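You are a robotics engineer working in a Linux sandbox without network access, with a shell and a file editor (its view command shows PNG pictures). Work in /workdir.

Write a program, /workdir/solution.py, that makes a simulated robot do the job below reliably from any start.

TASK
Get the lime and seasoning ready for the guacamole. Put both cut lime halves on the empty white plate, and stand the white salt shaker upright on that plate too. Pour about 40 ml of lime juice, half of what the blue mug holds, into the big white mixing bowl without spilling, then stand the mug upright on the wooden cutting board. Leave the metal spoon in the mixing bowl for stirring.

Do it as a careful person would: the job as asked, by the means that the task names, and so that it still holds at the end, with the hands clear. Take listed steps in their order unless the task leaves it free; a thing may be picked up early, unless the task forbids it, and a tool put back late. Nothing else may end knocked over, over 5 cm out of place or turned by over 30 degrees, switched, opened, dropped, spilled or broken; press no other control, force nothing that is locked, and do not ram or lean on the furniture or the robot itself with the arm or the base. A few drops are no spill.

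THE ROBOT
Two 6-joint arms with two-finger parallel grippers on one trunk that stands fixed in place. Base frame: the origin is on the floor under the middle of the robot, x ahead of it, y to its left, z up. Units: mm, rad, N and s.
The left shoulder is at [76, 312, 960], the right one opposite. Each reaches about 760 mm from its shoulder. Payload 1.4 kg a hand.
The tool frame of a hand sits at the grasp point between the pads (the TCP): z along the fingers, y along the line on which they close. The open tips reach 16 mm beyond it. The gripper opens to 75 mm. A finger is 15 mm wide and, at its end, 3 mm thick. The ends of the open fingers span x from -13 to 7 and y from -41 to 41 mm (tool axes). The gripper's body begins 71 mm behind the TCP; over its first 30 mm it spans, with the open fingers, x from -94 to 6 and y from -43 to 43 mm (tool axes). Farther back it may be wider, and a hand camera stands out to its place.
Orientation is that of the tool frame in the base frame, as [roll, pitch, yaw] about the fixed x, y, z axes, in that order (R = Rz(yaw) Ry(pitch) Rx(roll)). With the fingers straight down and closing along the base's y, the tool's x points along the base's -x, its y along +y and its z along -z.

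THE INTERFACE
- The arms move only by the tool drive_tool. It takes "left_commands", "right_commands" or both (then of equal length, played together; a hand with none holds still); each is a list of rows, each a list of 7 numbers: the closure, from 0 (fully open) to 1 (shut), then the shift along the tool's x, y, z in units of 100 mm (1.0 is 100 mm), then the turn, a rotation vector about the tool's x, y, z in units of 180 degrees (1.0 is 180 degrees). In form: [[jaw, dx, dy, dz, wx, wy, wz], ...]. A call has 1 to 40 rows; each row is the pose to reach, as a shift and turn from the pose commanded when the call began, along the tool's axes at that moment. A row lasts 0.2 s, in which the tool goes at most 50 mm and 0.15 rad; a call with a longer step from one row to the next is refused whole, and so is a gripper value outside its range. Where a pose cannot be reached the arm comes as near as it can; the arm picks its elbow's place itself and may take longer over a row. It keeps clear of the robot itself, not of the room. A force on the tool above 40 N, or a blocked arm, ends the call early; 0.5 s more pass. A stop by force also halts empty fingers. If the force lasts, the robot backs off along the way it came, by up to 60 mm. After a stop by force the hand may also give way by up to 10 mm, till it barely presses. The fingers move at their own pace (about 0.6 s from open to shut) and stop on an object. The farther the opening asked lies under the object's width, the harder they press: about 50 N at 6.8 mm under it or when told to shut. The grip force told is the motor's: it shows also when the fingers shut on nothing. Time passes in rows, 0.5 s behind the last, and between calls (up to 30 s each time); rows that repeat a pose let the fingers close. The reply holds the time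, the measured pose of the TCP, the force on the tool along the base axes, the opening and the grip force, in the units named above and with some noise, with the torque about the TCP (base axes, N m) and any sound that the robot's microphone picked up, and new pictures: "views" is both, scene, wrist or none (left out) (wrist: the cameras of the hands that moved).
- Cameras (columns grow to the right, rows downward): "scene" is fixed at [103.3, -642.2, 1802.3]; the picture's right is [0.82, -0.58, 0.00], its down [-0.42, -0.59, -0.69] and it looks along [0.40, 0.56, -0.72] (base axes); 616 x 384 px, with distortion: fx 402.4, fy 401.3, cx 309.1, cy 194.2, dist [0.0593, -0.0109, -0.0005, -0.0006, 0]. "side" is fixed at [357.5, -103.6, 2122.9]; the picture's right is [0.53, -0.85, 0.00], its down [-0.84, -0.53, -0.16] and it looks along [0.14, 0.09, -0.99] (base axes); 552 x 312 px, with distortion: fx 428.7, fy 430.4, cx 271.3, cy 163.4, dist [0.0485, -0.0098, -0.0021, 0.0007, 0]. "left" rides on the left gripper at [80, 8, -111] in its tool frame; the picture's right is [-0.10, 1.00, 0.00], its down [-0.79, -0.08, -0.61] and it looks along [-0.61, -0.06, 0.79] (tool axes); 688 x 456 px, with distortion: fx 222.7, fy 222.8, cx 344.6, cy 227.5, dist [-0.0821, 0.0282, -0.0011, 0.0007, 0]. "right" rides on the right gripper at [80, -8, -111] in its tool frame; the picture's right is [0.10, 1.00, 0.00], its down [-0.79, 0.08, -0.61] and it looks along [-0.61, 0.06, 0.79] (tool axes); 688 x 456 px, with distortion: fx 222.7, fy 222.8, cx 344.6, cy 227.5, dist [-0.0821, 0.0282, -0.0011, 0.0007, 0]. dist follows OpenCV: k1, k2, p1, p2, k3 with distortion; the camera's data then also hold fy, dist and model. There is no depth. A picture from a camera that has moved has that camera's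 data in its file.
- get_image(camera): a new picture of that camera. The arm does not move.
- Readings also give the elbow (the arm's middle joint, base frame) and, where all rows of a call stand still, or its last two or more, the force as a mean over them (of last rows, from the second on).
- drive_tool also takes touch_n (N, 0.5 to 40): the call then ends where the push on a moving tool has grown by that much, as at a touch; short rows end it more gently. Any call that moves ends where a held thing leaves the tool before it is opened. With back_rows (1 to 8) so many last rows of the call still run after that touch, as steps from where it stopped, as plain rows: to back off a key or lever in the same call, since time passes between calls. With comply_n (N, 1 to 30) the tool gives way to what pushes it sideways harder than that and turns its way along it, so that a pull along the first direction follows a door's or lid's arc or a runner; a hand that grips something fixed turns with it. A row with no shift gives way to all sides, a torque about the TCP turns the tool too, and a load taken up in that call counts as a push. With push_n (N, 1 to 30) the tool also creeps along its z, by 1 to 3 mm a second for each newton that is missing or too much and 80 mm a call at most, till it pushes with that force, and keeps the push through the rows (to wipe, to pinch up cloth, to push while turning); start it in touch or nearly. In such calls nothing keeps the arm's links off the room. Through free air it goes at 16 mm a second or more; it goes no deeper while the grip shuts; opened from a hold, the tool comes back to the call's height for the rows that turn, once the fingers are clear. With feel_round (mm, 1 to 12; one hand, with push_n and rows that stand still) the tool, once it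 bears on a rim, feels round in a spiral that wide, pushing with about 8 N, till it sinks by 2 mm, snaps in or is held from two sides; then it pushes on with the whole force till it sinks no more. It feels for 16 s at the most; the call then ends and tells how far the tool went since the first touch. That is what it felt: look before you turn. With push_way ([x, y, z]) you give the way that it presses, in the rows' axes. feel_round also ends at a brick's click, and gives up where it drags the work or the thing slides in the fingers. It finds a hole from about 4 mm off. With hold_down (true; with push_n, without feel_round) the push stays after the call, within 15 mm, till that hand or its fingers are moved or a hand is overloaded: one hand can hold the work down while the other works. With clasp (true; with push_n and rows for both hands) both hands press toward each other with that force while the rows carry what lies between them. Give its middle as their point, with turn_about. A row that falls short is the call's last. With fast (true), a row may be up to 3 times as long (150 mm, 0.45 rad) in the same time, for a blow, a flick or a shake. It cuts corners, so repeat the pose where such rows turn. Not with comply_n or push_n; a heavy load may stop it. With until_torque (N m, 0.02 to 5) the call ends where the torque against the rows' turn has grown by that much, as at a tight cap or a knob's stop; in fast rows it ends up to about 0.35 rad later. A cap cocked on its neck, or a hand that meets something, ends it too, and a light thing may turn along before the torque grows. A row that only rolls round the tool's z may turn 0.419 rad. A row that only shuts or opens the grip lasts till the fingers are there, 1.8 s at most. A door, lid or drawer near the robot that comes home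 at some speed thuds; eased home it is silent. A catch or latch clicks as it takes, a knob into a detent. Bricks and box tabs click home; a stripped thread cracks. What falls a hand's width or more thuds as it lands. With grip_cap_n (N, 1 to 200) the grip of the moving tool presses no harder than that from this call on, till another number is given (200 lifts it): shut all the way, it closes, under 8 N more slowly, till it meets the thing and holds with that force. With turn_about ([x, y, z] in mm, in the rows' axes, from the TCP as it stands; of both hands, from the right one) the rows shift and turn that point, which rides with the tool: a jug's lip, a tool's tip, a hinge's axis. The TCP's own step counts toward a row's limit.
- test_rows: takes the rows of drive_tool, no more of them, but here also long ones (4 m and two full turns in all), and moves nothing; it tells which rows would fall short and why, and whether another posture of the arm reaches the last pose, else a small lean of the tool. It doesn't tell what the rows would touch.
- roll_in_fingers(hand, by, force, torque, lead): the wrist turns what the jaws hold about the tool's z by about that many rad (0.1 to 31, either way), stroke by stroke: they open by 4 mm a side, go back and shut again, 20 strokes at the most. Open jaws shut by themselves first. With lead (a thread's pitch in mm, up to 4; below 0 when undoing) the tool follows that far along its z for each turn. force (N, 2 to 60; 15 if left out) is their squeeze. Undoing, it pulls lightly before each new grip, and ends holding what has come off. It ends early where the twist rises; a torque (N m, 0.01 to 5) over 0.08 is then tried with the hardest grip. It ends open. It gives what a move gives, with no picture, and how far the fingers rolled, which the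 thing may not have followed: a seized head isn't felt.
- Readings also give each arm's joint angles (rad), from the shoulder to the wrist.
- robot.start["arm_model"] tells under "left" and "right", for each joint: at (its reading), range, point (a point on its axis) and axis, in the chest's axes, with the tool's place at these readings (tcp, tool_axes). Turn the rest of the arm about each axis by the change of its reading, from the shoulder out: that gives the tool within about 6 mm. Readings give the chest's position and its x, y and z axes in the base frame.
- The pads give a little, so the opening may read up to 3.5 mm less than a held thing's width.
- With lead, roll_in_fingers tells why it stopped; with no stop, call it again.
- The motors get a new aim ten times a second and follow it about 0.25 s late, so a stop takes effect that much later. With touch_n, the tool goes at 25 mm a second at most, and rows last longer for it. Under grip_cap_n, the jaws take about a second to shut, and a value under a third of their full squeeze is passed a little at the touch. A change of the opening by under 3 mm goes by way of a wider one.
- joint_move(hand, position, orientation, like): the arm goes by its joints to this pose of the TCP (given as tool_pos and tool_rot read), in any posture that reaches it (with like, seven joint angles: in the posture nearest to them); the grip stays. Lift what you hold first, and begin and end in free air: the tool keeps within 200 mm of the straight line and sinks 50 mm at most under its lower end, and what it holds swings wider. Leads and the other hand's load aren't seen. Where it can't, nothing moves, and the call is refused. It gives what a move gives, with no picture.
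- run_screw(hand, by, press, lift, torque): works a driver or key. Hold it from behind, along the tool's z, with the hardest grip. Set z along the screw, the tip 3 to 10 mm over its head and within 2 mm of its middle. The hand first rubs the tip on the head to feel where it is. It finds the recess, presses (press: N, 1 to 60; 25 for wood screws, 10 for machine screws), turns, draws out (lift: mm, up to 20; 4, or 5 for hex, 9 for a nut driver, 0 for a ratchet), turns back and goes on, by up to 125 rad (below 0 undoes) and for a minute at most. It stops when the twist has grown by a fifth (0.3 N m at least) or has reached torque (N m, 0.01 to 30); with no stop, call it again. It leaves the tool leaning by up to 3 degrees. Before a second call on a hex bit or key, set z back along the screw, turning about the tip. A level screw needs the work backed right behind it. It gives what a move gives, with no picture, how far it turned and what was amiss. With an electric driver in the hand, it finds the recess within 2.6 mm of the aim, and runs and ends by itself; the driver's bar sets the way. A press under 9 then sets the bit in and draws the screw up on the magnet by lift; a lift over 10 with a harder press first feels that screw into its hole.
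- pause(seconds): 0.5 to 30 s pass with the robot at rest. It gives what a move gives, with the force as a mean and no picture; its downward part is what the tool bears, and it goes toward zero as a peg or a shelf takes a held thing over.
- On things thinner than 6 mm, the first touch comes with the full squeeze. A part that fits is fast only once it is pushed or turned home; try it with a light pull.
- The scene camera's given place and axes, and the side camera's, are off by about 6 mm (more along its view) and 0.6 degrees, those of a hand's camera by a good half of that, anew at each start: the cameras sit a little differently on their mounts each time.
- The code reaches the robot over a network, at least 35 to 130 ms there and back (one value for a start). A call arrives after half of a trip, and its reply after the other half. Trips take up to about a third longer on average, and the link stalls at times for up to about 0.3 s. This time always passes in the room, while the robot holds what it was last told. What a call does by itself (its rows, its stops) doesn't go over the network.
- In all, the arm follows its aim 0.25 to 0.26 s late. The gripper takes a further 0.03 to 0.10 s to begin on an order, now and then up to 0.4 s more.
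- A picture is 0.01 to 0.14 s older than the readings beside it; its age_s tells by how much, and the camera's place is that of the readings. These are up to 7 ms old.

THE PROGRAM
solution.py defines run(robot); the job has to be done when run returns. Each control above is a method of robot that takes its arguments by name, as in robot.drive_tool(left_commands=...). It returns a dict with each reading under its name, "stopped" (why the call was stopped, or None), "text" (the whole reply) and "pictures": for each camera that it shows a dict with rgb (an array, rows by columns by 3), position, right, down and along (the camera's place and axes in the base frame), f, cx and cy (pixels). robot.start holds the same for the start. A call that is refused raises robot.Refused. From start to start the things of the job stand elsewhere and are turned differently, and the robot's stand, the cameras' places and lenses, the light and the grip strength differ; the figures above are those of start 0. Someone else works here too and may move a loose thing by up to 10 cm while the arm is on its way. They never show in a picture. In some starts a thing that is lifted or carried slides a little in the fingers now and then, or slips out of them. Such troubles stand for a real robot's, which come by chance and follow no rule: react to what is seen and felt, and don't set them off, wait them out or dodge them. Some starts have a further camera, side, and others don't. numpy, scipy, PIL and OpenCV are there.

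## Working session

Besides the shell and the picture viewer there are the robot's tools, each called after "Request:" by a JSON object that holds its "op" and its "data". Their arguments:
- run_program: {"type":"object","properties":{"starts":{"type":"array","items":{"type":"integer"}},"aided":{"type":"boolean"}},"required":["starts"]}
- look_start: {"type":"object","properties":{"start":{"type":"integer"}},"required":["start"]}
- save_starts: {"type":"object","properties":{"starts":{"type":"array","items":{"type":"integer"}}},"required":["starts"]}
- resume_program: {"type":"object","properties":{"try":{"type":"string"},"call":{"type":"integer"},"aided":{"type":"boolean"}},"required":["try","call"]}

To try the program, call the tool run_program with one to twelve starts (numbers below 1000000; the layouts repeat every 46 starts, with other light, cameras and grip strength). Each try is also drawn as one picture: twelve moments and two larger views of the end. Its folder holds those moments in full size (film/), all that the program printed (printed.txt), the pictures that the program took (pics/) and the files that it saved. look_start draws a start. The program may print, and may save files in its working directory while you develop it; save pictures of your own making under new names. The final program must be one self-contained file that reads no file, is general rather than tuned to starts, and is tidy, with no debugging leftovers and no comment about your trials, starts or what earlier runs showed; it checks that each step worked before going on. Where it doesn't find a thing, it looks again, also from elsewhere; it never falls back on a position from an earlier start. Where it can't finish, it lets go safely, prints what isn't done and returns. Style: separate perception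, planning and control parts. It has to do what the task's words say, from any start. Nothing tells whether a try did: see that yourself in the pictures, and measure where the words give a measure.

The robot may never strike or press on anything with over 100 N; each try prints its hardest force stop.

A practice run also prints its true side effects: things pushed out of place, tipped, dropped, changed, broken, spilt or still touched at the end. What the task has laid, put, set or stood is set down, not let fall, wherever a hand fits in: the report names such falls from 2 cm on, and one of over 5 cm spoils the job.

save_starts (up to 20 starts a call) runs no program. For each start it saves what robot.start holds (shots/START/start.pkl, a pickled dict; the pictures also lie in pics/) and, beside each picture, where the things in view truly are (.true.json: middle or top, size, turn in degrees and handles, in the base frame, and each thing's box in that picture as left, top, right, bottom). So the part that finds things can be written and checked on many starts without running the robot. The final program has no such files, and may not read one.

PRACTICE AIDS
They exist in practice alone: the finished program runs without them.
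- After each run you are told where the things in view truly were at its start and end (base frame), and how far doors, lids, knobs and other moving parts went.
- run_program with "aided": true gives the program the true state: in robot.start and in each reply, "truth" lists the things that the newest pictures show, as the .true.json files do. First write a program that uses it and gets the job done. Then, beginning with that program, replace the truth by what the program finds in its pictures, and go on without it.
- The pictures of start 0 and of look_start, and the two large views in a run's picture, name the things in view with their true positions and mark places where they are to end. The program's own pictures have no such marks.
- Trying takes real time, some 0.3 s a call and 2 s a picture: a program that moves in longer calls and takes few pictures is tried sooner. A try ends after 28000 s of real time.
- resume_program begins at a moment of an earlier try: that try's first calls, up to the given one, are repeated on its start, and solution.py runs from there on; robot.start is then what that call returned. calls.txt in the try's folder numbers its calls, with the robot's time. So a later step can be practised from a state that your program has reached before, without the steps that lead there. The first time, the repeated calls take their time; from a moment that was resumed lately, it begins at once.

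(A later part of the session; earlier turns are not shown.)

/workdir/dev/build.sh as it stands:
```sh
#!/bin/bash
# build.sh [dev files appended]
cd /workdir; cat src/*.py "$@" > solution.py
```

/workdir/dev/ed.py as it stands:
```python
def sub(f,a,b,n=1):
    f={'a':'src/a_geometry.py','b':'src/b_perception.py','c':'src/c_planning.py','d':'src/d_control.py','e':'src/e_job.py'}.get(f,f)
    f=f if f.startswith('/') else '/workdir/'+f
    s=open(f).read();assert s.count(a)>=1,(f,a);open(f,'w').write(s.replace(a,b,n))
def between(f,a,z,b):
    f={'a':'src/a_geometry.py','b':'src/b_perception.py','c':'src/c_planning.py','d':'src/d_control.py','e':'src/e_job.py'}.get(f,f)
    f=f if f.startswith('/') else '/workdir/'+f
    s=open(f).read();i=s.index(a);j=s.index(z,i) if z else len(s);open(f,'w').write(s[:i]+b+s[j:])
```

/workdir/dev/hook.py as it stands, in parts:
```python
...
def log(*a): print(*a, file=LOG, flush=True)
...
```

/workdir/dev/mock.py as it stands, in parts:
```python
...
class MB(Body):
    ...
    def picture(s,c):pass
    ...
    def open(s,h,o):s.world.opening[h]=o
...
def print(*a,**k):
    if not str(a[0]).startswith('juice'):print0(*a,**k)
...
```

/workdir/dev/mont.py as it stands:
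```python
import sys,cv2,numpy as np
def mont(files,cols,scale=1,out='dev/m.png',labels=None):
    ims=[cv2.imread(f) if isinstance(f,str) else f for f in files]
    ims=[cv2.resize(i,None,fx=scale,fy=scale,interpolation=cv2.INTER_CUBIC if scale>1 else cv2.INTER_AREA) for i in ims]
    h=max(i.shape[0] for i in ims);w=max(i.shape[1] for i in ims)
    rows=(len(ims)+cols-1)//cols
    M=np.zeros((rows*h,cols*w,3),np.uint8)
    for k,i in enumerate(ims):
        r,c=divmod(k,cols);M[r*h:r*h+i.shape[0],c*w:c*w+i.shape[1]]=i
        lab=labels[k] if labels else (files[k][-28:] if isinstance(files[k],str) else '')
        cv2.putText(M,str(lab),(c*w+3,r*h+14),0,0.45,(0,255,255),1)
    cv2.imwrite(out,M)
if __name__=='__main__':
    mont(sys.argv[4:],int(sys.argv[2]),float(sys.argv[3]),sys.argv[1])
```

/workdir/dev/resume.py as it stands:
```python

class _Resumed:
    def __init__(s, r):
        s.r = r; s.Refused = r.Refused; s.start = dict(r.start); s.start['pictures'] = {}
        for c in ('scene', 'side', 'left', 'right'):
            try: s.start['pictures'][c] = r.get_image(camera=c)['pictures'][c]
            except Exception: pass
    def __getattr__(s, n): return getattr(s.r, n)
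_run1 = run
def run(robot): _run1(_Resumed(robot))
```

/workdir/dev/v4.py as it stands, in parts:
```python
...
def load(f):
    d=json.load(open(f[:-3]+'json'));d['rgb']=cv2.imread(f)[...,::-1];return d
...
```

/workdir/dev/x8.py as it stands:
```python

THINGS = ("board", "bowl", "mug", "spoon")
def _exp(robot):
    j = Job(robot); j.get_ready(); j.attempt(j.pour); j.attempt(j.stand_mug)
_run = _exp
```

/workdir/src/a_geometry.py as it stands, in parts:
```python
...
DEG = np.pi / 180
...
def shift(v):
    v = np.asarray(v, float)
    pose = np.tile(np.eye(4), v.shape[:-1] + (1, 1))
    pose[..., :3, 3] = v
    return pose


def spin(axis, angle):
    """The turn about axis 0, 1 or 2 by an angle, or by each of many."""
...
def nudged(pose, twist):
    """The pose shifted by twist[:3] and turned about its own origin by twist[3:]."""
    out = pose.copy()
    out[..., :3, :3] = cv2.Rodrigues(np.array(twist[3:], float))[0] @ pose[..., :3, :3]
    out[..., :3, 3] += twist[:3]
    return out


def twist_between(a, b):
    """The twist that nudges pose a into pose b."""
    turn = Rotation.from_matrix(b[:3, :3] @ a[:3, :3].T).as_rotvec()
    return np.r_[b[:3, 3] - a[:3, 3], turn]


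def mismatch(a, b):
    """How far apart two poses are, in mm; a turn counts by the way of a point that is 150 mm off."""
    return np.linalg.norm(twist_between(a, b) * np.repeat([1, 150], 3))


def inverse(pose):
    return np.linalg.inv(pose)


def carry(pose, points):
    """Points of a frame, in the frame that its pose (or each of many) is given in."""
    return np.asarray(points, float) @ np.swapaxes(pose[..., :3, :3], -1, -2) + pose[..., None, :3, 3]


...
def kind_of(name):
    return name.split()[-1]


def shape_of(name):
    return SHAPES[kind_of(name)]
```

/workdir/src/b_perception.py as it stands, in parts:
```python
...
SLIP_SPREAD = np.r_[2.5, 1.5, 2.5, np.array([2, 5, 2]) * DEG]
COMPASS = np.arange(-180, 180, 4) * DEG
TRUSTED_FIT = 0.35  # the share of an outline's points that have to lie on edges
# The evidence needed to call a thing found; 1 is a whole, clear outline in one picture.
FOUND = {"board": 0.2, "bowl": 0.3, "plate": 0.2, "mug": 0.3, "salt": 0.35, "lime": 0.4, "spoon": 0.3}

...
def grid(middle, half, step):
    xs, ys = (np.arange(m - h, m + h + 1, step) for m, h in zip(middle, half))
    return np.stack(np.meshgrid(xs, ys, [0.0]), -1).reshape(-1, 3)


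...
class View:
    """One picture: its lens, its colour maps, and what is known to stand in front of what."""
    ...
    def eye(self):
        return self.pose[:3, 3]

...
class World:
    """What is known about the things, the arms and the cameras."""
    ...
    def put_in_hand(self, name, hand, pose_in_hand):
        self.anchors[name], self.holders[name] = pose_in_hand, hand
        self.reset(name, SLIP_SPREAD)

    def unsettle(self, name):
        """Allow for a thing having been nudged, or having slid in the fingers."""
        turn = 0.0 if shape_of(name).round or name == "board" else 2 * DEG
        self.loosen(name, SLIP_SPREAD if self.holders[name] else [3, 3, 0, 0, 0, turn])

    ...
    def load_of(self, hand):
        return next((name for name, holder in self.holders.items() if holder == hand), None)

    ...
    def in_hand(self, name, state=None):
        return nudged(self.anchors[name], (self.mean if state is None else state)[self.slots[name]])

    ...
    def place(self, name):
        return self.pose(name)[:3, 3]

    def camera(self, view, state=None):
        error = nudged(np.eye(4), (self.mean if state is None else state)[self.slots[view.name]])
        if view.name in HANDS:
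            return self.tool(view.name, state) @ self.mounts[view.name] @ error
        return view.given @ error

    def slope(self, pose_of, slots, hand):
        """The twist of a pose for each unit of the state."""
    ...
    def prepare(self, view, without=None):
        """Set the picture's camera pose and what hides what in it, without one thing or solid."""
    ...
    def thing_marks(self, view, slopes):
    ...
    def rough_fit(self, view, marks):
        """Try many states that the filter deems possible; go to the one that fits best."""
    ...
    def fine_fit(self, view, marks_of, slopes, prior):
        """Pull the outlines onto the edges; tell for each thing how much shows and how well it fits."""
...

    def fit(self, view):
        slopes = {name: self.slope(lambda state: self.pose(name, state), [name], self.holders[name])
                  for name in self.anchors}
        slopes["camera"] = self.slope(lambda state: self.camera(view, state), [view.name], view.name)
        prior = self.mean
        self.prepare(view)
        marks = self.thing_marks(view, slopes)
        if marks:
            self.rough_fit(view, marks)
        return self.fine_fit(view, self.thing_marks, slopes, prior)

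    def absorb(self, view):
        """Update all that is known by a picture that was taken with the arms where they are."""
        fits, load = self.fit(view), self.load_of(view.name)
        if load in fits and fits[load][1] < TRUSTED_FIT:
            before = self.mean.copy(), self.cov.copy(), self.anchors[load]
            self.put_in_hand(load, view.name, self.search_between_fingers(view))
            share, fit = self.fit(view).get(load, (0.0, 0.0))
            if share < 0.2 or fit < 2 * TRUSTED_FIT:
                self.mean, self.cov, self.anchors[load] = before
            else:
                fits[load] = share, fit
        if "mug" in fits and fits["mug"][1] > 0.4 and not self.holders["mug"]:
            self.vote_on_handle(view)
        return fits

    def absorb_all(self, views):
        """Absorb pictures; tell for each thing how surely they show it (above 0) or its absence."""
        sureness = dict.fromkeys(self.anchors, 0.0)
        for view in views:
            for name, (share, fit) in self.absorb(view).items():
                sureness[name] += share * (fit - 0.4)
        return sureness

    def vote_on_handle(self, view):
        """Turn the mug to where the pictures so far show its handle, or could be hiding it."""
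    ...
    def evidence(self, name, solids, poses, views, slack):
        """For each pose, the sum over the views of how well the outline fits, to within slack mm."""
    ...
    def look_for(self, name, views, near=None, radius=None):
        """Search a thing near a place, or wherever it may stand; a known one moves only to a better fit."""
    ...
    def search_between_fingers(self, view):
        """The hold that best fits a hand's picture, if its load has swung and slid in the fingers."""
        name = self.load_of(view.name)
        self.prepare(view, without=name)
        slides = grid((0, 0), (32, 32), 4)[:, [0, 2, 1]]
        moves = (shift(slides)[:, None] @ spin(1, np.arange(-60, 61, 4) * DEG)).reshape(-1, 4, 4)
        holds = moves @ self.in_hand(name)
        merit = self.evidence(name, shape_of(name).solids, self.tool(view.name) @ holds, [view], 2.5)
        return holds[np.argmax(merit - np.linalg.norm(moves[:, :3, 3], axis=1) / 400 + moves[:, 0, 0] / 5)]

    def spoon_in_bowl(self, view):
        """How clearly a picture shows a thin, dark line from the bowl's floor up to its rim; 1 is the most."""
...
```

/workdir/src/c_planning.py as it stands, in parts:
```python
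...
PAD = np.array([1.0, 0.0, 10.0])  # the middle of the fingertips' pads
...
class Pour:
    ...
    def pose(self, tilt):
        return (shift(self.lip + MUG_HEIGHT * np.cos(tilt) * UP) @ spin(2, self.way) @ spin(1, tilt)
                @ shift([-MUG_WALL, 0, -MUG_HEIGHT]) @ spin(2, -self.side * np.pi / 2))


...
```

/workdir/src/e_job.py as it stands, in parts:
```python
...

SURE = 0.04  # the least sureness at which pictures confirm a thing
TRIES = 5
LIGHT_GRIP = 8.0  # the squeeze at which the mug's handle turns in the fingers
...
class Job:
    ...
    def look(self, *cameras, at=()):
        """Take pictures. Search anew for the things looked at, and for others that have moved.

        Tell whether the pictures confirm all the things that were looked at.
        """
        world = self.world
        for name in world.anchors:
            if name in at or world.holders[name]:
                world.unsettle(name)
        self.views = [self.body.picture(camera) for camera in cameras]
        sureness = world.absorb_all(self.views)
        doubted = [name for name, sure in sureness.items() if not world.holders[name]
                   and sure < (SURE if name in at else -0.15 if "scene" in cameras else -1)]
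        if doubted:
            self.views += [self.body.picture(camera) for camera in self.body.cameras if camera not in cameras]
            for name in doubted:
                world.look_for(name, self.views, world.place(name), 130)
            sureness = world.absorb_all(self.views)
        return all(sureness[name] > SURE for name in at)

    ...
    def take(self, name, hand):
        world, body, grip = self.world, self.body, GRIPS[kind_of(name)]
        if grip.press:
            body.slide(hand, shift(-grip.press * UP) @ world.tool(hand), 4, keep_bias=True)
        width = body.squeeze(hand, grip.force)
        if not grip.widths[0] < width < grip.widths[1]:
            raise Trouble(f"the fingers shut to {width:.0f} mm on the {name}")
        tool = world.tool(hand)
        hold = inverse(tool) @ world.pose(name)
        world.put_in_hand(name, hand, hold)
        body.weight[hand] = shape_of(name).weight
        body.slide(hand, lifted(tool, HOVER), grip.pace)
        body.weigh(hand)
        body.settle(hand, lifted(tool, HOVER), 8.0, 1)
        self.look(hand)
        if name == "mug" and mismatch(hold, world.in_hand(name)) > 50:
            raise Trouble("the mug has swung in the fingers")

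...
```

```bash
cd /workdir; awk '/^TAKE mug/,0' runs/024_start250/log.txt | grep -v -E 'settled|see .* (side)' | sed -E 's/dtool \[[^]]*\] \[[^]]*\]//; s/(boa|pla|spo):[0-9.\/]* ?//g' | cut -c1-130 | head -110
```

```text
TAKE mug right cpu 19
    call 16 t=290.3 r rows 3 at [ 524.2 -109.   991.7] p60 lead [ 2.3 -3.3 -7.2] F [-2.4, -0.8, 0.7] w 13.0 g 54.2 {'grip_cap_n': 
    call 17 t=297.2 r rows 31 at [ 506.2 -105.3 1054.8] p60 lead [ 9.4  0.7 21.2] F [-2.3, -3.3, -4.8] w 13.9 g 54.0 
  see 18 right  bow:0.69/0.79 mug:0.41/0.21 
    held mug foot [ 558.8 -123.9  998.1] tilt 0.6 moved [0. 0. 0.] [0. 0. 0.]
    call 19 t=305.0 r rows 26 at [ 718.  -126.6 1123.9] p74 lead [ 0.8 -8.7 32.1] F [13.2, 6.5, 3.3] w 13.9 g 53.6 
    call 20 t=307.1 r rows 7 at [ 716.1 -128.5 1122.8] p73 lead [  2.2 -14.7  21.5] F [-6.5, -0.5, -3.0] w 13.9 g 53.9 
    call 21 t=308.9 r rows 6 at [ 716.7 -129.1 1123.9] p72 lead [  4.5 -17.6  14.4] F [1.6, 3.6, 0.9] w 13.9 g 54.0 
  see 22 right  bow:0.96/0.72 mug:0.41/0.19 
    held mug foot [ 786.3 -136.6 1087. ] tilt 48.1 moved [0. 0. 0.] [0. 0. 0.]
  see 23 scene  bow:0.72/1.00 mug:0.55/0.48 
    held mug foot [ 787.  -135.3 1087.3] tilt 45.5 moved [-0.2 -0.5  0.8] [-1.4 -2.   2.4]
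    call 24 t=313.3 r rows 8 at [ 728.1 -125.4 1119.3] p73 lead [  2.3 -10.5  38.5] F [-7.6, -1.2, -6.6] w 13.9 g 54.0 
    call 25 t=315.4 r rows 7 at [ 731.3 -143.8 1111.5] p71 lead [ 0.5 -1.8 36.3] F [-3.7, 0.1, -4.6] w 13.9 g 54.5 
    call 26 t=317.6 r rows 7 at [ 730.5 -136.8 1113.7] p71 lead [-0.5  9.  28.6] F [4.3, 0.3, -0.7] w 13.9 g 54.0 
  see 27 right  bow:0.92/0.77 mug:0.44/0.13 
    held mug foot [ 802.7 -140.2 1078.3] tilt 49.0 moved [-0.2 -0.5  0.7] [-1.4 -2.   2.4]
  see 28 scene  bow:0.74/0.90 mug:0.56/0.36 
    held mug foot [ 802.6 -142.7 1078.4] tilt 49.3 moved [ 0.8 -0.8 -0.6] [-1.2 -1.9  2.2]
    call 29 t=321.9 r rows 8 at [ 714.7 -167.7 1100.8] p70 lead [ 3.7 -6.8 54.1] F [-6.4, -2.3, -5.6] w 13.9 g 54.0 
    call 30 t=323.8 r rows 6 at [ 714.1 -170.3 1110.2] p70 lead [ 4.8 -6.9 46.7] F [2.8, 0.8, 0.8] w 13.9 g 54.0 
  see 31 right  bow:0.90/0.79 mug:0.44/0.14 
    held mug foot [ 782.2 -184.7 1073.9] tilt 47.6 moved [ 0.9 -0.9 -0.8] [-1.2 -2.   2.2]
  see 32 scene  bow:0.89/1.00 mug:0.57/0.58 
    held mug foot [ 783.3 -183.2 1074.1] tilt 45.8 moved [ 0.  -1.1  0.3] [-2.2 -3.7  3.7]
## Trouble: the mug doesn't come to rest over the bowl
RECOVER cpu 27
  see 33 scene  bow:0.89/1.00 mug:0.57/0.61 
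    held mug foot [ 783.6 -182.7 1073.7] tilt 44.8 moved [ 0.  -0.6  0.7] [-2.7 -3.8  4.5]
    held mug foot [ 783.3 -182.5 1073.7] tilt 44.8 moved [ 0.  -0.7  0.7] [-2.7 -3.8  4.6]
POUR cpu 28
SET_DOWN mug cpu 28
    call 35 t=331.9 r rows 21 at [ 681.2 -233.6 1060.7] p57 lead [10.6 -1.8 36.2] F [2.2, 0.6, -0.5] w 13.9 g 53.9 
  see 36 right  bow:0.86/0.75 mug:0.43/0.08 
    held mug foot [ 734.3 -227.2 1001.2] tilt 0.6 moved [-0.1 -0.6  0.8] [-2.7 -3.8  4.5]
  see 37 scene  bow:1.00/1.00 mug:0.50/0.12 
    held mug foot [ 734.3 -227.2 1001.2] tilt 0.6 moved [-0.1 -0.6  0.8] [-2.7 -3.8  4.5]
    call 38 t=336.9 r rows 9 at [ 681.5 -231.8 1047.8] p62 lead [4.4 1.1 2.4] F [0.7, -1.1, 1.0] w 13.9 g 53.7 
    call 39 t=339.3 r rows 9 at [ 682.5 -230.9 1046.6] p62 lead [ -2.6   6.  -20.5] F [3.6, 0.1, 4.4] w 13.9 g 54.0 
    call 40 t=342.2 r rows 11 at [ 683.  -230.2 1046. ] p62 lead [ -6.    9.  -27.7] F [-1.3, -2.3, 2.9] w 13.9 g 54.1 
    call 41 t=345.2 r rows 12 at [ 683.  -229.5 1045.9] p62 lead [ -7.1  11.6 -29.8] F [1.2, -1.7, 5.1] w 13.9 g 54.5 
  see 42 right  bow:0.99/0.16 mug:0.44/0.09 
    held mug foot [ 741.7 -229.2  992.2] tilt 6.1 moved [-0.1 -0.6  0.8] [-2.7 -3.8  4.5]
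    call 43 t=350.8 r rows 18 at [ 689.  -224.8 1043.9] p65 lead [ -8.8  10.2 -49.4] F [-4.7, -2.4, 4.8] w 13.9 g 53.7 
    call 44 t=354.6 r rows 16 at [ 691.6 -224.  1044.2] p65 lead [-10.5   3.2 -47.7] F [0.2, -0.7, 6.4] w 13.9 g 53.8 
    call 45 t=358.7 r rows 17 at [ 692.9 -224.  1044.3] p66 lead [-11.4   0.2 -47.7] F [1.8, -0.4, 5.0] w 13.9 g 54.5 
    call 46 t=361.0 r rows 8 at [ 692.9 -225.  1045.9] p66 lead [-0.4 -2.2 -9.3] F [-1.3, -0.2, 0.2] w 13.9 g 54.3 
    call 47 t=362.6 r rows 2 at [ 693.  -226.1 1046.1] p66 lead [-0.5 -1.1 -9.5] F [1.4, -0.5, 0.8] w 38.0 g 0.2 
    call 48 t=364.9 r rows 8 at [ 650.1 -228.4 1088.4] p65 lead [-3.5 -0.2  5.8] F [6.1, 1.0, 1.4] w 37.7 g 0.1 
  see 49 right  bow:0.93/0.90 mug:0.47/0.90 
PLAN mug right cost 1.46 
PARK left cpu 34
    call 50 t=368.7 r rows 2 at [ 659.5 -227.5 1089.9] p65 lead [-3.3 -0.5  5.9] F [5.7, 0.5, 0.8] w 41.9 g 0.0 
    call 51 t=370.6 r rows 6 at [ 631.2 -269.8 1039.2] p60 lead [-1.4 -3.7  3.3] F [9.0, 1.1, 2.3] w 41.9 g 0.1 
  see 52 right  bow:0.65/0.61 mug:0.61/0.77 
  see 53 scene  bow:1.00/0.94 mug:0.65/1.00 
    call 54 t=373.1 r rows 3 at [ 632.7 -271.5 1040. ] p60 lead [ 0.1 -4.   8.7] F [4.9, 0.1, 0.7] w 41.9 g 0.0 
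PLAN mug right cost 1.47 
PARK left cpu 37
    call 55 t=375.9 r rows 2 at [ 632.7 -271.6 1040.1] p60 lead [ 0.1 -3.9  8.6] F [1.0, 0.2, -0.6] w 41.9 g 0.0 
    call 56 t=378.0 r rows 7 at [ 614.  -239.  1038.1] p59 lead [ 0.4 -0.2  5.6] F [6.3, 1.2, 1.8] w 41.9 g 0.0 
  see 57 right  bow:0.92/0.78 mug:0.59/1.00 
  see 58 scene  bow:1.00/0.94 mug:0.57/1.00 
    call 59 t=381.1 r rows 6 at [ 639.7 -238.2 1016. ] p61 lead [ 4.8 -2.3 -1. ] F [-5.2, 0.6, -1.9] w 41.9 g 0.0 
    call 60 t=382.4 r rows 3 at [ 640.2 -237.8 1012. ] p60 lead [ 3.  -3.1 -3.7] F [-0.2, 0.6, 0.1] w 41.9 g 0.1 
  see 61 right  bow:0.85/0.64 mug:0.47/1.00 
    call 62 t=384.6 r rows 5 at [ 653.6 -237.5  990. ] p60 lead [ 5.  -4.9 -1. ] F [-4.9, -0.5, -1.1] w 41.9 g 0.1 
    call 63 t=385.8 r rows 3 at [ 654.6 -239.7  990.5] p60 lead [ 3.6 -4.7 -1.6] F [-4.0, 0.2, -1.9] w 41.9 g 0.1 
TAKE mug right cpu 38
    call 64 t=387.2 r rows 3 at [ 654.8 -240.2  990.4] p60 lead [ 3.4 -4.2 -1.5] F [-3.8, -0.4, -0.1] w 12.9 g 54.1 {'grip_cap_n':
    call 65 t=394.7 r rows 34 at [ 637.7 -241.5 1044.5] p58 lead [12.  -0.1 41.8] F [5.3, 1.5, -1.2] w 13.0 g 53.6 
    call 66 t=397.0 r rows 8 at [ 639.6 -241.1 1056. ] p60 lead [11.1 -1.6 39.9] F [1.9, -0.3, -3.0] w 13.0 g 54.5 
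  see 67 right  bow:0.90/0.70 mug:0.42/1.00 
    held mug foot [ 691.9 -236.   998.6] tilt 1.1 moved [ 2.4 -0.1 -1.2] [-0.1  1.1  0.3]
    call 68 t=402.8 r rows 22 at [ 725.2 -128.7 1108.8] p70 lead [ 5.3 -1.8 45.7] F [-0.1, -0.3, -2.9] w 12.9 g 54.0 
  see 69 right  bow:0.88/0.84 mug:0.42/0.95 
    held mug foot [ 791.7 -139.2 1070.4] tilt 48.3 moved [ 2.6 -0.3 -2.4] [0.1 1.1 0.1]
  see 70 scene  bow:0.71/1.00 mug:0.58/0.39 
    held mug foot [ 792.  -140.1 1069.8] tilt 48.2 moved [ 3.6 -0.3 -2.6] [0.2 3.  0.3]
    call 71 t=407.3 r rows 14 at [ 732.4 -130.5 1094.4] p76 lead [-0.6 -2.5 57.3] F [-9.2, -4.4, -8.5] w 12.9 g 53.8 
    call 72 t=409.4 r rows 7 at [ 728.6 -130.  1104.6] p77 lead [-0.9 -1.4 56.9] F [-4.5, -1.8, -6.3] w 12.9 g 53.7 
  see 73 right  bow:0.85/0.83 mug:0.41/0.97 
    held mug foot [ 798.8 -144.7 1077.6] tilt 60.9 moved [ 3.6 -0.3 -2.9] [0.2 2.7 0.3]
  see 74 scene  bow:0.69/1.00 mug:0.57/0.44 
    held mug foot [ 799.4 -144.6 1077.8] tilt 61.0 moved [ 3.3 -0.4 -2.6] [0.3 2.3 0.3]
    held mug foot [ 799.1 -145.1 1077.7] tilt 60.9 moved [ 3.6 -0.4 -2.8] [-0.2  2.7  0.1]
   JUICE 71 fit 0.77 scene
    call 76 t=418.9 r rows 34 at [ 726.5 -127.3 1104.7] p84 lead [-3.1 -3.5 47.1] F [1.7, 0.6, -2.3] w 12.9 g 53.6 
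  see 77 right  bow:0.71/0.80 mug:0.41/0.97 
    held mug foot [ 799.1 -146.9 1091.2] tilt 74.0 moved [ 3.3 -0.2 -3.7] [0.  2.  0.1]
  see 78 scene  bow:0.66/1.00 mug:0.60/0.55 
    held mug foot [ 799.8 -147.3 1091.2] tilt 74.0 moved [ 3.7 -0.3 -3.2] [-0.6  2.8 -0.2]
    held mug foot [ 799.6 -147.8 1091. ] tilt 73.9 moved [ 4.  -0.2 -3.4] [-0.7  3.2 -0.2]
    call 80 t=423.7 r rows 9 at [ 727.7 -127.5 1105.4] p85 lead [-3.7 -3.4 47.3] F [4.4, 1.2, -2.0] w 12.9 g 53.9 
   WAIT tilt 75.78 [] []
    call 82 t=428.5 r rows 12 at [ 726.7 -129.1 1109.5] p78 lead [ 2.8 -6.3 42.2] F [-8.1, -3.5, -4.9] w 12.5 g 53.4 
  see 83 right  bow:0.92/0.65 mug:0.42/0.97 
    held mug foot [ 795.9 -144.3 1084.4] tilt 60.9 moved [ 3.6 -0.1 -3.7] [-0.7  2.5 -0.2]
  see 84 scene  bow:0.69/1.00 mug:0.56/0.53 
    held mug foot [ 796.8 -143.7 1084.3] tilt 60.8 moved [ 3.1  0.  -3. ] [-0.5  2.  -0. ]
    held mug foot [ 796.7 -143.6 1084.3] tilt 60.8 moved [ 3.3  0.  -3. ] [-0.6  2.4 -0. ]
   JUICE 28 fit 0.76 scene
    call 86 t=433.1 r rows 11 at [ 729.3 -131.6 1111.7] p72 lead [ 5.2 -5.1 38.7] F [6.9, 2.7, 0.8] w 12.5 g 54.4 
SET_DOWN mug cpu 45
    call 87 t=437.7 r rows 19 at [ 521.  -292.9 1054. ] p62 lead [12.1 -0.8 30.4] F [0.0, 0.5, -2.4] w 12.5 g 53.7 
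  see 88 right  bow:0.87/0.75 mug:0.42/0.96 
    held mug foot [ 573.9 -285.7  998.9] tilt 0.6 moved [ 3.8 -0.3 -3. ] [-0.5  3.2 -0.3]
  see 89 scene  bow:1.00/1.00 mug:0.60/0.85 
    held mug foot [ 574.  -285.5  998.2] tilt 0.9 moved [ 3.9 -0.2 -2.5] [0.5 3.5 0.3]
    call 90 t=441.1 r rows 8 at [ 532.4 -294.8 1010.5] p63 lead [12.5 -1.6 28.5] F [0.8, 1.1, -1.8] w 12.5 g 53.6 
```

```bash
cd /workdir; export OMP_NUM_THREADS=1 OPENBLAS_NUM_THREADS=1; cat dev/r1.py | head -30; rm -f dev/m.png; cd runs/024_start250; python ../../dev/mont.py ../../dev/m.png 2 1 v018.jpg v022.jpg v036.jpg v037.jpg
```

```text
exec(open('/workdir/dev/lib.py').read())
import re
for run in sys.argv[1:]:
    L=open(f'runs/{run}/log.txt').read().split('\n'); o=[]; seen=set(); T=0
    for l in L:
        m=re.match(r'  see (\d+) (left|right)',l)
        if not m or m[1] in seen: continue
        seen.add(m[1])
        D,name,raw=pickle.load(open(f'runs/{run}/w{int(m[1]):03d}.pkl','rb'));w=World();w.__dict__=D;v=View(name,raw)
        n=w.load_of(name)
        if not n: continue
        h0=w.in_hand(n); a0=w.anchors[n]; f=w.absorb(v); t=twist_between(h0,w.in_hand(n)); old=re.search(n[:3]+r':([\d.]+)/([\d.]+)',l)
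        c=shape_of(n).centre; d=carry(w.in_hand(n),[c])[0]-carry(h0,[c])[0]
        if w.anchors[n] is not a0 or f.get(n,(0,1))[1]<0.6: o.append(f"{m[1]}{kind_of(n)[:2]}{'*' if w.anchors[n] is not a0 else ''} {old[2] if old else '-'}>{f.get(n,(0,0))[0]:.2f}/{f.get(n,(0,0))[1]:.2f} d{d[0]:.0f},{d[2]:.0f} r{t[4]/DEG:.0f}")
    print(run[-3:],' | '.join(o[:14]),flush=True)
```

View /workdir/dev/m.png

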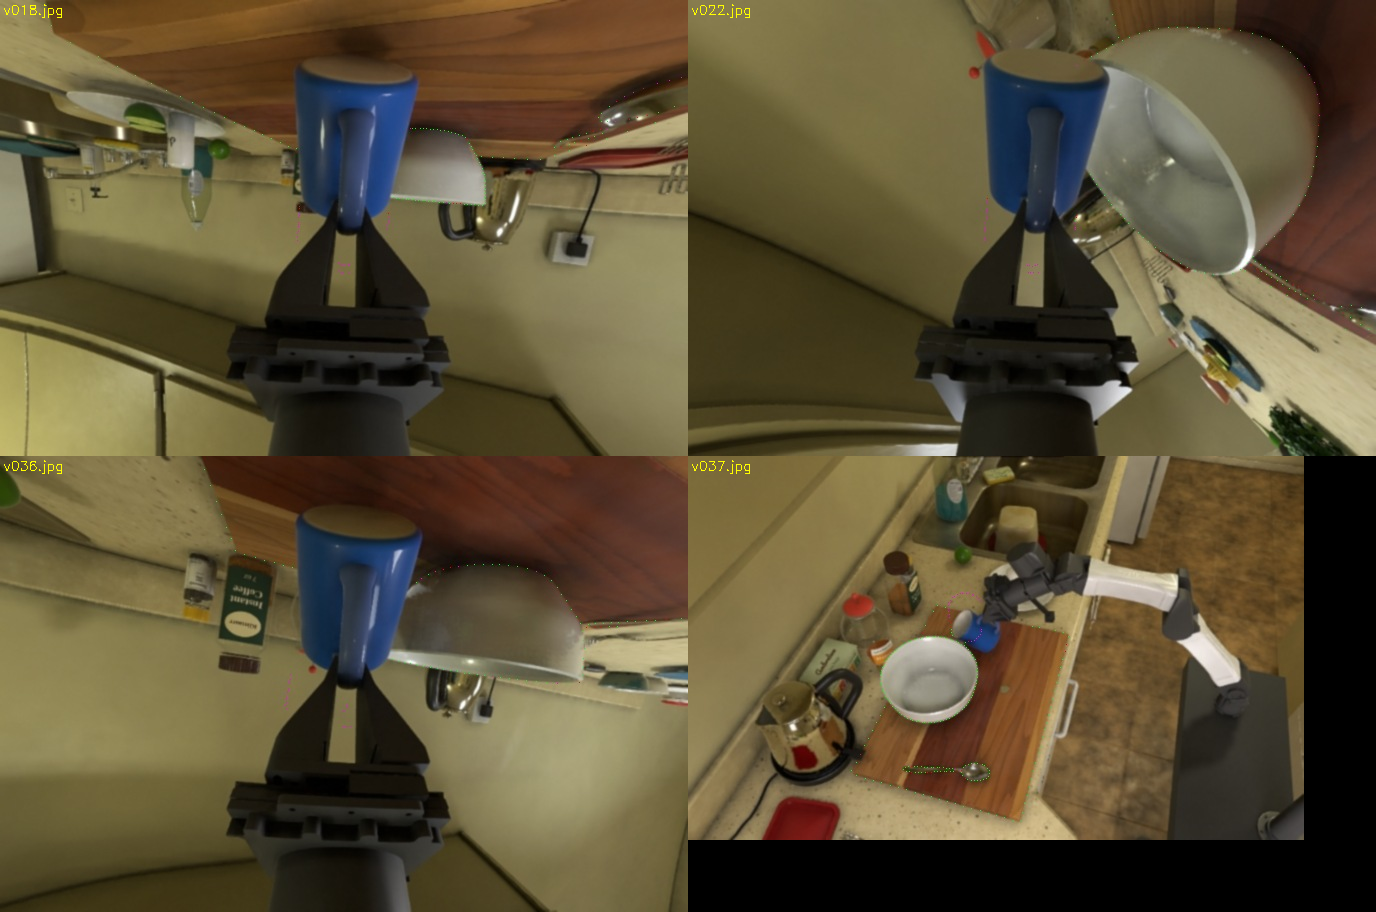

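```bash
cd /workdir; export OMP_NUM_THREADS=1 OPENBLAS_NUM_THREADS=1; cat > dev/r2.py <<'E'
exec(open('/workdir/dev/lib.py').read())
for run,k in (('024_start250',18),('024_start250',22),('024_start250',27),('024_start250',31),('024_start250',36),('022_start250',151)):
    D,name,raw=pickle.load(open(f'runs/{run}/w{k:03d}.pkl','rb'));w=World();w.__dict__=D;v=View(name,raw)
    h0=w.in_hand('mug');w.fit(v);t0=time.process_time();h=w.search_between_fingers(v);M=h@inverse(h0);w.put_in_hand('mug',name,h);o=[]
    for i in range(3):
        f=w.fit(v)['mug'];t=twist_between(h0,w.in_hand('mug'));o.append(f"{f[0]:.2f}/{f[1]:.2f} {t[3:]/DEG} pad{carry(inverse(w.in_hand('mug')),[PAD])[0]}");w.unsettle('mug')
    print(k,f'{time.process_time()-t0:.1f}s',twist_between(np.eye(4),M)*np.repeat([1,1/DEG],3),*o,sep='\n   ')
E
python dev/r2.py 2>&1 | head -10; sed -i 's/slides = grid((0, 0), (32, 32), 4)/slides = grid((0, 12), (36, 44), 4)/' src/b*.py;  python dev/r2.py
```

```text
18
   1.8s
   [16.  0.  8.  0. 32.  0.]
   0.54/0.39 [-0.  31.1  0.2] pad[51.9 -0.5 72.8]
   0.54/0.52 [-0.1 32.1  1.1] pad[52.3 -0.1 71.8]
   0.55/0.55 [ 0.  33.8  1. ] pad[53.9  0.4 70.8]
22
   1.6s
   [20.  0.  8.  0. 32.  0.]
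   0.54/0.39 [ 0.1 31.8 -0.1] pad[53.4 -0.3 76.5]
18
   1.3s
   [16.  0.  8.  0. 32.  0.]
   0.54/0.39 [-0.  31.1  0.2] pad[51.9 -0.5 72.8]
   0.54/0.52 [-0.1 32.1  1.1] pad[52.3 -0.1 71.8]
   0.55/0.55 [ 0.  33.8  1. ] pad[53.9  0.4 70.8]
22
   1.8s
   [20.  0.  8.  0. 32.  0.]
   0.54/0.39 [ 0.1 31.8 -0.1] pad[53.4 -0.3 76.5]
   0.54/0.44 [ 0.2 32.1 -0.5] pad[53.2 -0.2 77.2]
   0.56/0.60 [ 0.4 33.1 -1.5] pad[52.8 -0.  79. ]
27
   1.8s
   [16.   0.1 -0.1 -0.  36.  -0. ]
   0.55/0.38 [-0.5 35.1 -0.4] pad[43.6 -4.  75.1]
   0.56/0.80 [ 0.1 42.7 -3. ] pad[53.1 -0.8 72.3]
   0.57/0.82 [-0.1 43.4 -3.3] pad[53.4 -0.9 72.5]
31
   1.7s
   [16.  -0.1  3.7  0.  36.  -0. ]
   0.55/0.16 [ 0. 36. -0.] pad[47.3 -4.5 74.1]
   0.57/0.77 [ 0.8 42.6 -2.6] pad[53.6  0.1 72.7]
   0.56/0.80 [ 1.  43.4 -2.7] pad[53.7  0.3 72.4]
36
   1.8s
   [16.   0.1 -3.8  0.  32.  -0. ]
   0.53/0.48 [ 0.4 31.5 -1. ] pad[36.2 -5.4 74.6]
   0.53/0.57 [ 0.5 32.6 -1.2] pad[37.3 -5.  73.8]
   0.53/0.50 [ 0.4 31.8 -0.9] pad[36.6 -5.2 73.8]
151
   1.6s
   [28. -0.  0.  0. 56.  0.]
   0.59/0.99 [-0.  56.4  0.3] pad[55.2 -0.  81.6]
   0.60/0.97 [ 0.3 56.9  0.4] pad[55.9  0.3 80.9]
   0.59/0.99 [ 0.4 56.7  0.4] pad[55.5  0.4 81.1]
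```

```bash
cd /workdir/dev && python - <<'E'
from ed import *
between('b','''    def search_between_fingers(''','''    def spoon_in_bowl(''','''    def search_between_fingers(self, view):
        """The hold that best fits a hand's picture, if its load has swung and slid in the fingers."""
        name, tool = self.load_of(view.name), self.tool(view.name)
        self.prepare(view, without=name)
        slides = grid((0, 0), (36, 36), 4)[:, [0, 2, 1]]
        moves = (shift(slides)[:, None] @ spin(1, np.arange(-64, 65, 4) * DEG)).reshape(-1, 4, 4)
        for slack, kept in ((3.0, 60), (2.0, 10), (1.5, 1)):
            merit = self.evidence(name, shape_of(name).solids, tool @ moves @ self.in_hand(name), [view], slack)
            merit += moves[:, 0, 0] / 10 - np.linalg.norm(moves[:, :3, 3], axis=1) / 600
            best = moves[np.argsort(-merit)[:kept]]
            twists = self.random.normal(size=(60, 6)) * SLIP_SPREAD * 0.7
            moves = np.concatenate([best, *(nudged(best, twist) for twist in twists)])
        return best[0] @ self.in_hand(name)

''')
E
cd /workdir; export OMP_NUM_THREADS=1 OPENBLAS_NUM_THREADS=1; python dev/r2.py
```

```text
18
   2.0s
   [12.  0.  4.  0. 32.  0.]
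   0.53/0.62 [-0.2 29.9  0.7] pad[46.5 -1.4 68.8]
   0.52/0.62 [-0.4 30.4  1.6] pad[46.1 -1.8 67.8]
   0.52/0.58 [-0.4 30.8  1.8] pad[46.1 -1.9 67.3]
22
   2.3s
   [ 1.3  0.1  6.4  0.3 39.5 -0.6]
   0.53/0.66 [ 0.3 38.5 -0.7] pad[50.3 -0.1 57.8]
   0.53/0.66 [ 0.3 39.4 -0.5] pad[50.5 -0.2 56.6]
   0.53/0.63 [ 0.3 40.2 -0.5] pad[50.8 -0.2 55.4]
27
   2.4s
   [-2.9  2.6  8.5 -1.  44.1 -2.8]
   0.54/0.66 [-0.9 43.3 -3.2] pad[51.1 -1.7 55.2]
   0.55/0.68 [-1.  43.6 -3.3] pad[51.3 -1.7 54.3]
   0.54/0.68 [-1.  43.9 -3.3] pad[51.4 -1.8 53.7]
31
   2.6s
   [13.1  0.   4.9 -2.2 31.7 -0.3]
   0.54/0.57 [-2.3 30.9 -0.2] pad[46.  -3.7 70.7]
   0.54/0.56 [-2.2 31.2  0.2] pad[46.3 -3.7 70. ]
   0.54/0.52 [-2.2 31.7  0.4] pad[46.7 -3.6 69.2]
36
   2.4s
   [14.9  3.2  4.2 -3.3 34.  -4.4]
   0.55/0.43 [-3.6 35.9 -4. ] pad[49.4 -4.3 72.1]
   0.56/0.44 [-3.8 37.4 -4.2] pad[51.3 -4.3 70.9]
   0.55/0.47 [-4.1 37.7 -4.3] pad[51.7 -4.6 70.7]
151
   2.7s
   [27.2  2.7  2.6  2.8 55.3  0.9]
   0.63/0.93 [ 2.3 55.9  0.7] pad[55.5  2.1 81.8]
   0.61/0.96 [ 2.3 56.3  0.7] pad[55.5  2.2 81.4]
   0.61/0.96 [ 2.1 56.6  0.7] pad[55.5  2.  81.1]
```

```bash
cd /workdir/dev && python - <<'E'
from ed import *
between('b','''    def search_between_fingers(''','''    def spoon_in_bowl(''','''    def look_between_fingers(self, name, views):
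        """Search a load that may have swung and slid in the fingers; it moves only to a much better fit."""
        hand, hold = self.holders[name], self.in_hand(name)
        for view in views:
            self.prepare(view, without=name)
        slides = grid((0, 0), (36, 36), 4)[:, [0, 2, 1]]
        moves = (shift(slides)[:, None] @ spin(1, np.arange(-64, 65, 4) * DEG)).reshape(-1, 4, 4)
        moves = np.concatenate([[np.eye(4)], moves])
        merit = self.evidence(name, shape_of(name).solids, self.tool(hand) @ moves @ hold, views, 3.0)
        merit += (moves[:, 0, 0] - 1) / 5 - np.linalg.norm(moves[:, :3, 3], axis=1) / 400
        self.dbg = merit[0], merit.max()
        if merit.max() > max(FOUND[kind_of(name)], merit[0] + 0.25):
            self.put_in_hand(name, hand, moves[merit.argmax()] @ hold)
            self.unsettle(name)

''')
between('b','''    def fit(self, view):''','''    def absorb_all(''','''    def absorb(self, view):
        """Update all that is known by a picture that was taken with the arms where they are."""
        slopes = {name: self.slope(lambda state: self.pose(name, state), [name], self.holders[name])
                  for name in self.anchors}
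        slopes["camera"] = self.slope(lambda state: self.camera(view, state), [view.name], view.name)
        prior = self.mean
        self.prepare(view)
        marks = self.thing_marks(view, slopes)
        if marks:
            self.rough_fit(view, marks)
        fits = self.fine_fit(view, self.thing_marks, slopes, prior)
        if "mug" in fits and fits["mug"][1] > 0.4 and not self.holders["mug"]:
            self.vote_on_handle(view)
        return fits

''')
E
cd /workdir; export OMP_NUM_THREADS=1 OPENBLAS_NUM_THREADS=1; cat > dev/r2.py <<'E'
exec(open('/workdir/dev/lib.py').read())
for run,ks in (('024_start250',(18,)),('024_start250',(22,23)),('024_start250',(27,28)),('024_start250',(31,32)),('024_start250',(31,32,34)),('024_start250',(36,37)),('022_start250',(151,))):
    P=[pickle.load(open(f'runs/{run}/w{k:03d}.pkl','rb')) for k in ks];w=World();w.__dict__=P[0][0];V=[View(*p[1:]) for p in P]
    h0=w.in_hand('mug');s=w.absorb_all(V)['mug'];t0=time.process_time();w.look_between_fingers('mug',V);o=[f"{s:.2f} {time.process_time()-t0:.1f}s {np.array(w.dbg)*10}"]
    for i in range(3):
        f=[w.absorb(v)['mug'][1] for v in V];t=twist_between(h0,w.in_hand('mug'));o.append(f"{np.array(f)*10} {t[3:]/DEG} pad{carry(inverse(w.in_hand('mug')),[PAD])[0]}");w.unsettle('mug')
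    print(ks,*o,sep='\n   ')
E
python dev/r2.py
```

```text
(18,)
   -0.08 0.7s [0.4 3.6]
   [3.9] [-0.1 31.2  0.4] pad[51.7 -0.5 72.7]
   [5.3] [-0.1 31.8  1.2] pad[51.8 -0.2 72.4]
   [5.5] [ 0.  33.5  1.1] pad[53.5  0.4 70.9]
(22, 23)
   -0.04 1.3s [0.8 4.1]
   [6.1 6.4] [-0.1 31.7  1.3] pad[48.3 -1.4 73.1]
   [7.7 7.2] [ 0.1 36.5  0.5] pad[52.2 -0.3 72.7]
   [7.8 7.4] [ 0.2 40.2 -0.2] pad[53.6 -0.2 72.4]
(27, 28)
   -0.14 1.4s [0.4 4.6]
   [8.2 7.1] [ 0.5 42.2 -3. ] pad[52.8 -0.4 73.1]
   [8.  7.5] [ 0.8 43.4 -3.2] pad[53.1  0.  72.7]
   [8.  7.5] [ 1.3 43.9 -3.1] pad[53.2  0.4 72.3]
(31, 32)
   -0.01 1.4s [1.3 3.2]
   [1.  6.1] [-1.3 -2.1  1.6] pad[43.8 -6.  53.7]
   [1.2 6. ] [-1.6 -2.1  1.8] pad[43.8 -6.2 53.7]
   [1.1 6. ] [-1.7 -2.3  1.8] pad[43.6 -6.5 54.2]
(31, 32, 34)
   -0.13 2.4s [1.2 5.7]
   [ 7.9 10.   9. ] [ 0.2 44.1 -2.6] pad[53.8 -0.5 71.4]
   [ 7.9 10.   8.8] [ 0.6 44.6 -2.7] pad[53.9 -0.1 71.1]
   [ 8.  10.   8.8] [ 0.5 44.9 -2.7] pad[53.9 -0.2 70.8]
(36, 37)
   -0.28 1.4s [-1.3  3. ]
   [0.8 1.2] [ 0.  -0.1 -0. ] pad[44.5 -6.  53.8]
   [0.9 1.5] [ 0.  -0.1 -0. ] pad[44.6 -6.  53.8]
   [0.9 1.2] [ 0.  -0.1 -0. ] pad[44.6 -5.9 53.8]
(151,)
   -0.12 0.7s [-0.9  2.2]
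   [1.] [0. 0. 0.] pad[46.7 -0.2 47.6]
   [1.] [0. 0. 0.] pad[46.7 -0.2 47.6]
   [1.] [0. 0. 0.] pad[46.7 -0.2 47.6]
```

```bash
cd /workdir/dev && python - <<'E'
from ed import *
between('b','''    def look_between_fingers(''','''    def spoon_in_bowl(''','''    def look_between_fingers(self, name, views):
        """Search a load that may have swung and slid in the fingers; it moves only to a good fit."""
        hand, trial = self.holders[name], copy.deepcopy(self)
        for view in views:
            self.prepare(view, without=name)
        slides = grid((0, 0), (36, 36), 4)[:, [0, 2, 1]]
        moves = (shift(slides)[:, None] @ spin(1, np.arange(-64, 65, 4) * DEG)).reshape(-1, 4, 4)
        holds = moves @ self.in_hand(name)
        merit = self.evidence(name, shape_of(name).solids, self.tool(hand) @ holds, views, 3.0)
        merit += moves[:, 0, 0] / 5 - np.linalg.norm(moves[:, :3, 3], axis=1) / 400
        trial.put_in_hand(name, hand, holds[merit.argmax()])
        for _ in range(3):
            trial.unsettle(name)
            sureness = trial.absorb_all(views)[name]
        if sureness > 2.5 * SURE:
            self.put_in_hand(name, hand, trial.in_hand(name))

''')
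sub('b','''TRUSTED_FIT = 0.35  # the share of an outline's points that have to lie on edges
''','''TRUSTED_FIT = 0.35  # the share of an outline's points that have to lie on edges
SURE = 0.04  # the least sureness at which pictures confirm a thing
''')
sub('e','''SURE = 0.04  # the least sureness at which pictures confirm a thing
''','')
between('e','''        doubted = [name for name, sure''','''        return all(sureness[name]''','''        least = dict.fromkeys(sureness, -0.15 if "scene" in cameras else -1.0)
        least.update({name: 0.0 for name in sureness if world.holders[name] in cameras})
        least.update(dict.fromkeys(at, SURE))
        doubted = [name for name in sureness if sureness[name] < least[name]]
        if doubted:
            more = [*self.body.cameras, *(world.holders[name] for name in doubted if world.holders[name])]
            self.views += [self.body.picture(camera) for camera in more if camera not in cameras]
            for name in doubted:
                if world.holders[name]:
                    world.look_between_fingers(name, self.views)
                else:
                    world.look_for(name, self.views, world.place(name), 130)
            sureness = world.absorb_all(self.views)
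''')
sub('e','''        self.look(hand)
        if name == "mug" and mismatch(hold, world.in_hand(name)) > 50:
''','''        seen = self.look(hand, at=[name])
        if name == "mug" and (not seen or mismatch(hold, world.in_hand(name)) > 50):
''')
E
cd /workdir; export OMP_NUM_THREADS=1 OPENBLAS_NUM_THREADS=1; sed -i 's/ {np.array(w.dbg)\*10}//; s/range(3)/range(1)/' dev/r2.py; python dev/r2.py | paste - - -; cat > dev/r1.py <<'E'
exec(open('/workdir/dev/lib.py').read())
import re
for run in sys.argv[1:]:
    L=open(f'runs/{run}/log.txt').read().split('\n'); o=[]; seen=set()
    for l in L:
        m=re.match(r'  see (\d+) (left|right)',l)
        if not m or m[1] in seen: continue
        seen.add(m[1])
        D,name,raw=pickle.load(open(f'runs/{run}/w{int(m[1]):03d}.pkl','rb'));w=World();w.__dict__=D;v=View(name,raw)
        n=w.load_of(name)
        if not n: continue
        s=w.absorb_all([v])[n]
        if s<SURE:
            h0=w.in_hand(n); a0=w.anchors[n]; w.look_between_fingers(n,[v]); t=twist_between(h0,w.in_hand(n))
            c=shape_of(n).centre; d=carry(w.in_hand(n),[c])[0]-carry(h0,[c])[0]
            o.append(f"{m[1]}{kind_of(n)[:2]} {s:.2f}"+(f" * d{d[0]:.0f},{d[2]:.0f} r{t[4]/DEG:.0f}" if w.anchors[n] is not a0 else ''))
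    print(run[-3:],' | '.join(o[:14]),flush=True)
E
python dev/r1.py $(cd runs; ls -d 018_* 022_* 019_*)
```

```text
(18,)	   -0.08 1.8s	   [2.1] [0. 0. 0.] pad[47.2 -0.6 50.7]
(22, 23)	   -0.04 4.4s	   [7.8 7.5] [ 0.2 41.  -0.4] pad[53.6 -0.1 72.3]
(27, 28)	   -0.14 4.6s	   [8.  7.5] [ 1.  44.2 -3.1] pad[53.   0.1 72. ]
(31, 32)	   -0.01 4.4s	   [3.8 7.6] [-0.7 38.1 -1.4] pad[41.  -4.  62.3]
(31, 32, 34)	   -0.13 6.6s	   [ 8.  10.   9.1] [ 0.7 45.1 -2.7] pad[53.7  0.  70.7]
(36, 37)	   -0.28 4.5s	   [7.3 9.7] [ 3.  46.9 -5.5] pad[53.3  1.9 70.8]
(151,)	   -0.12 2.6s	   [9.7] [ 0.4 56.9  0.4] pad[55.9  0.5 80.9]
184 
195 52li -0.01 * d-7,15 r2 | 266sp 0.00 | 299sp 0.00 | 303sp 0.00
199 212sp 0.00 | 216sp 0.00
204 46li 0.00 * d-11,22 r-7 | 176sp 0.00 | 203sp 0.00 | 209sp 0.00
217 202sp 0.00 | 206sp 0.00 | 209sp 0.00
220 157sp 0.00 * d63,26 r31 | 161sp 0.00
t36 19mu -0.10 * d65,26 r39 | 23mu -0.07 * d67,28 r40 | 30mu -0.08 * d66,29 r39 | 34mu -0.10 * d67,28 r41 | 41mu -0.10 * d66,29 r39 | 47mu -0.10 * d67,28 r40 | 52mu -0.11 * d67,27 r41 | 59mu -0.07 * d66,28 r39 | 63mu -0.09 * d67,28 r41
t38 
230 188sp 0.00 | 191sp 0.00
239 172sp 0.00 | 176sp 0.00
241 216sp 0.00 | 220sp 0.00
250 44li 0.02 * d-8,16 r7 | 151mu -0.12 * d77,-6 r57
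262 
268 180sp 0.00 | 184sp 0.00
```

```bash
cd /workdir/runs; rm -f ../dev/m.png; grep -A1 'see 52 ' 018_start195/log.txt | cut -c1-200; grep -A1 'see 46 ' 018_start204/log.txt | cut -c1-200; grep -A1 'see 44 ' 022_start250/log.txt | cut -c1-200;  grep -A1 'see 157 ' 018_start220/log.txt | cut -c1-200; python - <<'E'
import cv2,numpy as np
A=[cv2.resize(cv2.imread(f)[90:290,245:445],None,fx=1.7,fy=1.7) for f in ('018_start195/v052.jpg','018_start204/v046.jpg','022_start250/v044.jpg','018_start220/v157.jpg')]
cv2.imwrite('../dev/m.png',np.hstack(A))
E
```

```text
  see 52 right dtool [-1.4 -1.4 -0.1] [-0.1  0.   0.1] boa:0.08/0.86 pla:0.54/1.00 fir:0.89/0.82 sec:0.51/0.37
    held second lime foot [ 693.5 -444.4  942.2] tilt 2.7 moved [-1.7  0.8  1.8] [-0.8  4.6  0.6]
  see 46 right dtool [-0.1  0.4 -1.2] [ 0.2 -0.1  0. ] boa:0.23/0.95 pla:0.63/1.00 fir:1.00/1.00 sec:0.66/0.40
    held second lime foot [ 649.5 -519.6  985.2] tilt 3.5 moved [-1.2  1.4  4.1] [-0.3  1.6  0.5]
  see 44 right dtool [ 0.6  1.6 -1.7] [0.3 0.  0. ] boa:0.22/0.89 pla:0.68/0.99 fir:1.00/1.00 sec:0.65/0.43
    held second lime foot [ 639.7 -523.3  986.6] tilt 2.7 moved [-1.5 -0.5  1.7] [-0.8 -0.3  0.9]
  see 157 left dtool [ 0.5  0.5 -0.2] [ 0.1 -0.1  0.2] boa:0.36/1.00 bow:0.66/0.90 mug:0.18/1.00 spo:0.33/0.08
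    held spoon foot [ 608.5  337.7 1028.2] tilt 82.4 moved [-0.9 -0.2  0.1] [ 0.2 -0.6 -0. ]
```

View /workdir/dev/m.png

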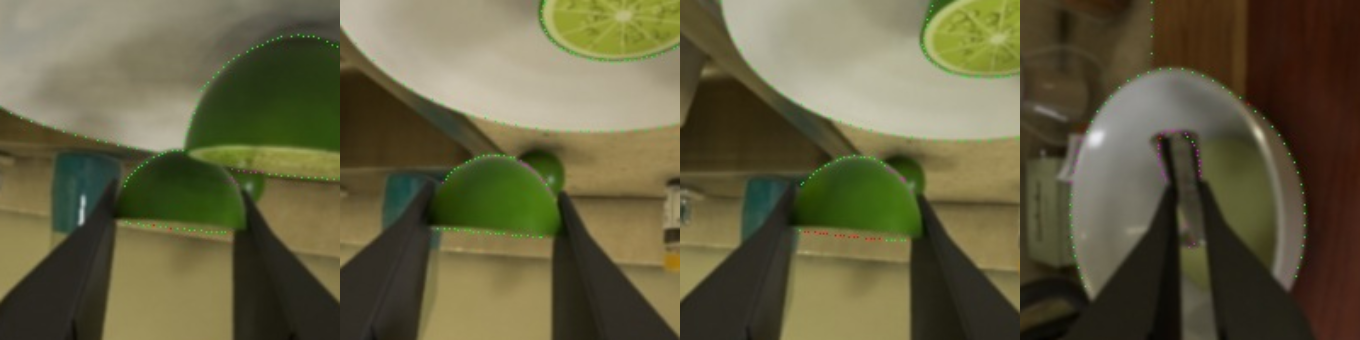

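```bash
cd /workdir/dev && python - <<'E'
from ed import *
sub('e','''least.update({name: 0.0 for''','''least.update({name: -0.06 for''')
sub('e','''        seen = self.look(hand, at=[name])
        if name == "mug" and (not seen or mismatch(hold, world.in_hand(name)) > 50):
''','''        self.look(hand)
        if name == "mug" and (not self.look(hand, "scene", at=[name]) or mismatch(hold, world.in_hand(name)) > 50):
''')
E
cd /workdir; dev/build.sh dev/hook.py dev/x8.py dev/resume.py; python -c "import solution"; rm -f log.txt joints.pkl; awk 'length>120' src/*.py; cat > dev/v.sh <<'E'
#!/bin/bash
# v.sh log from-pattern lines
awk "/$2/,0" $1 | grep -v -E 'settled|see .* side' | sed -E 's/dtool \[[^]]*\] \[[^]]*\]//; s/(boa|pla|bow):[0-9.\/]* ?//g; s/ +/ /g' | cut -c1-120 | head -${3:-60}
E
chmod +x dev/v.sh
```

```text
(no output)
```

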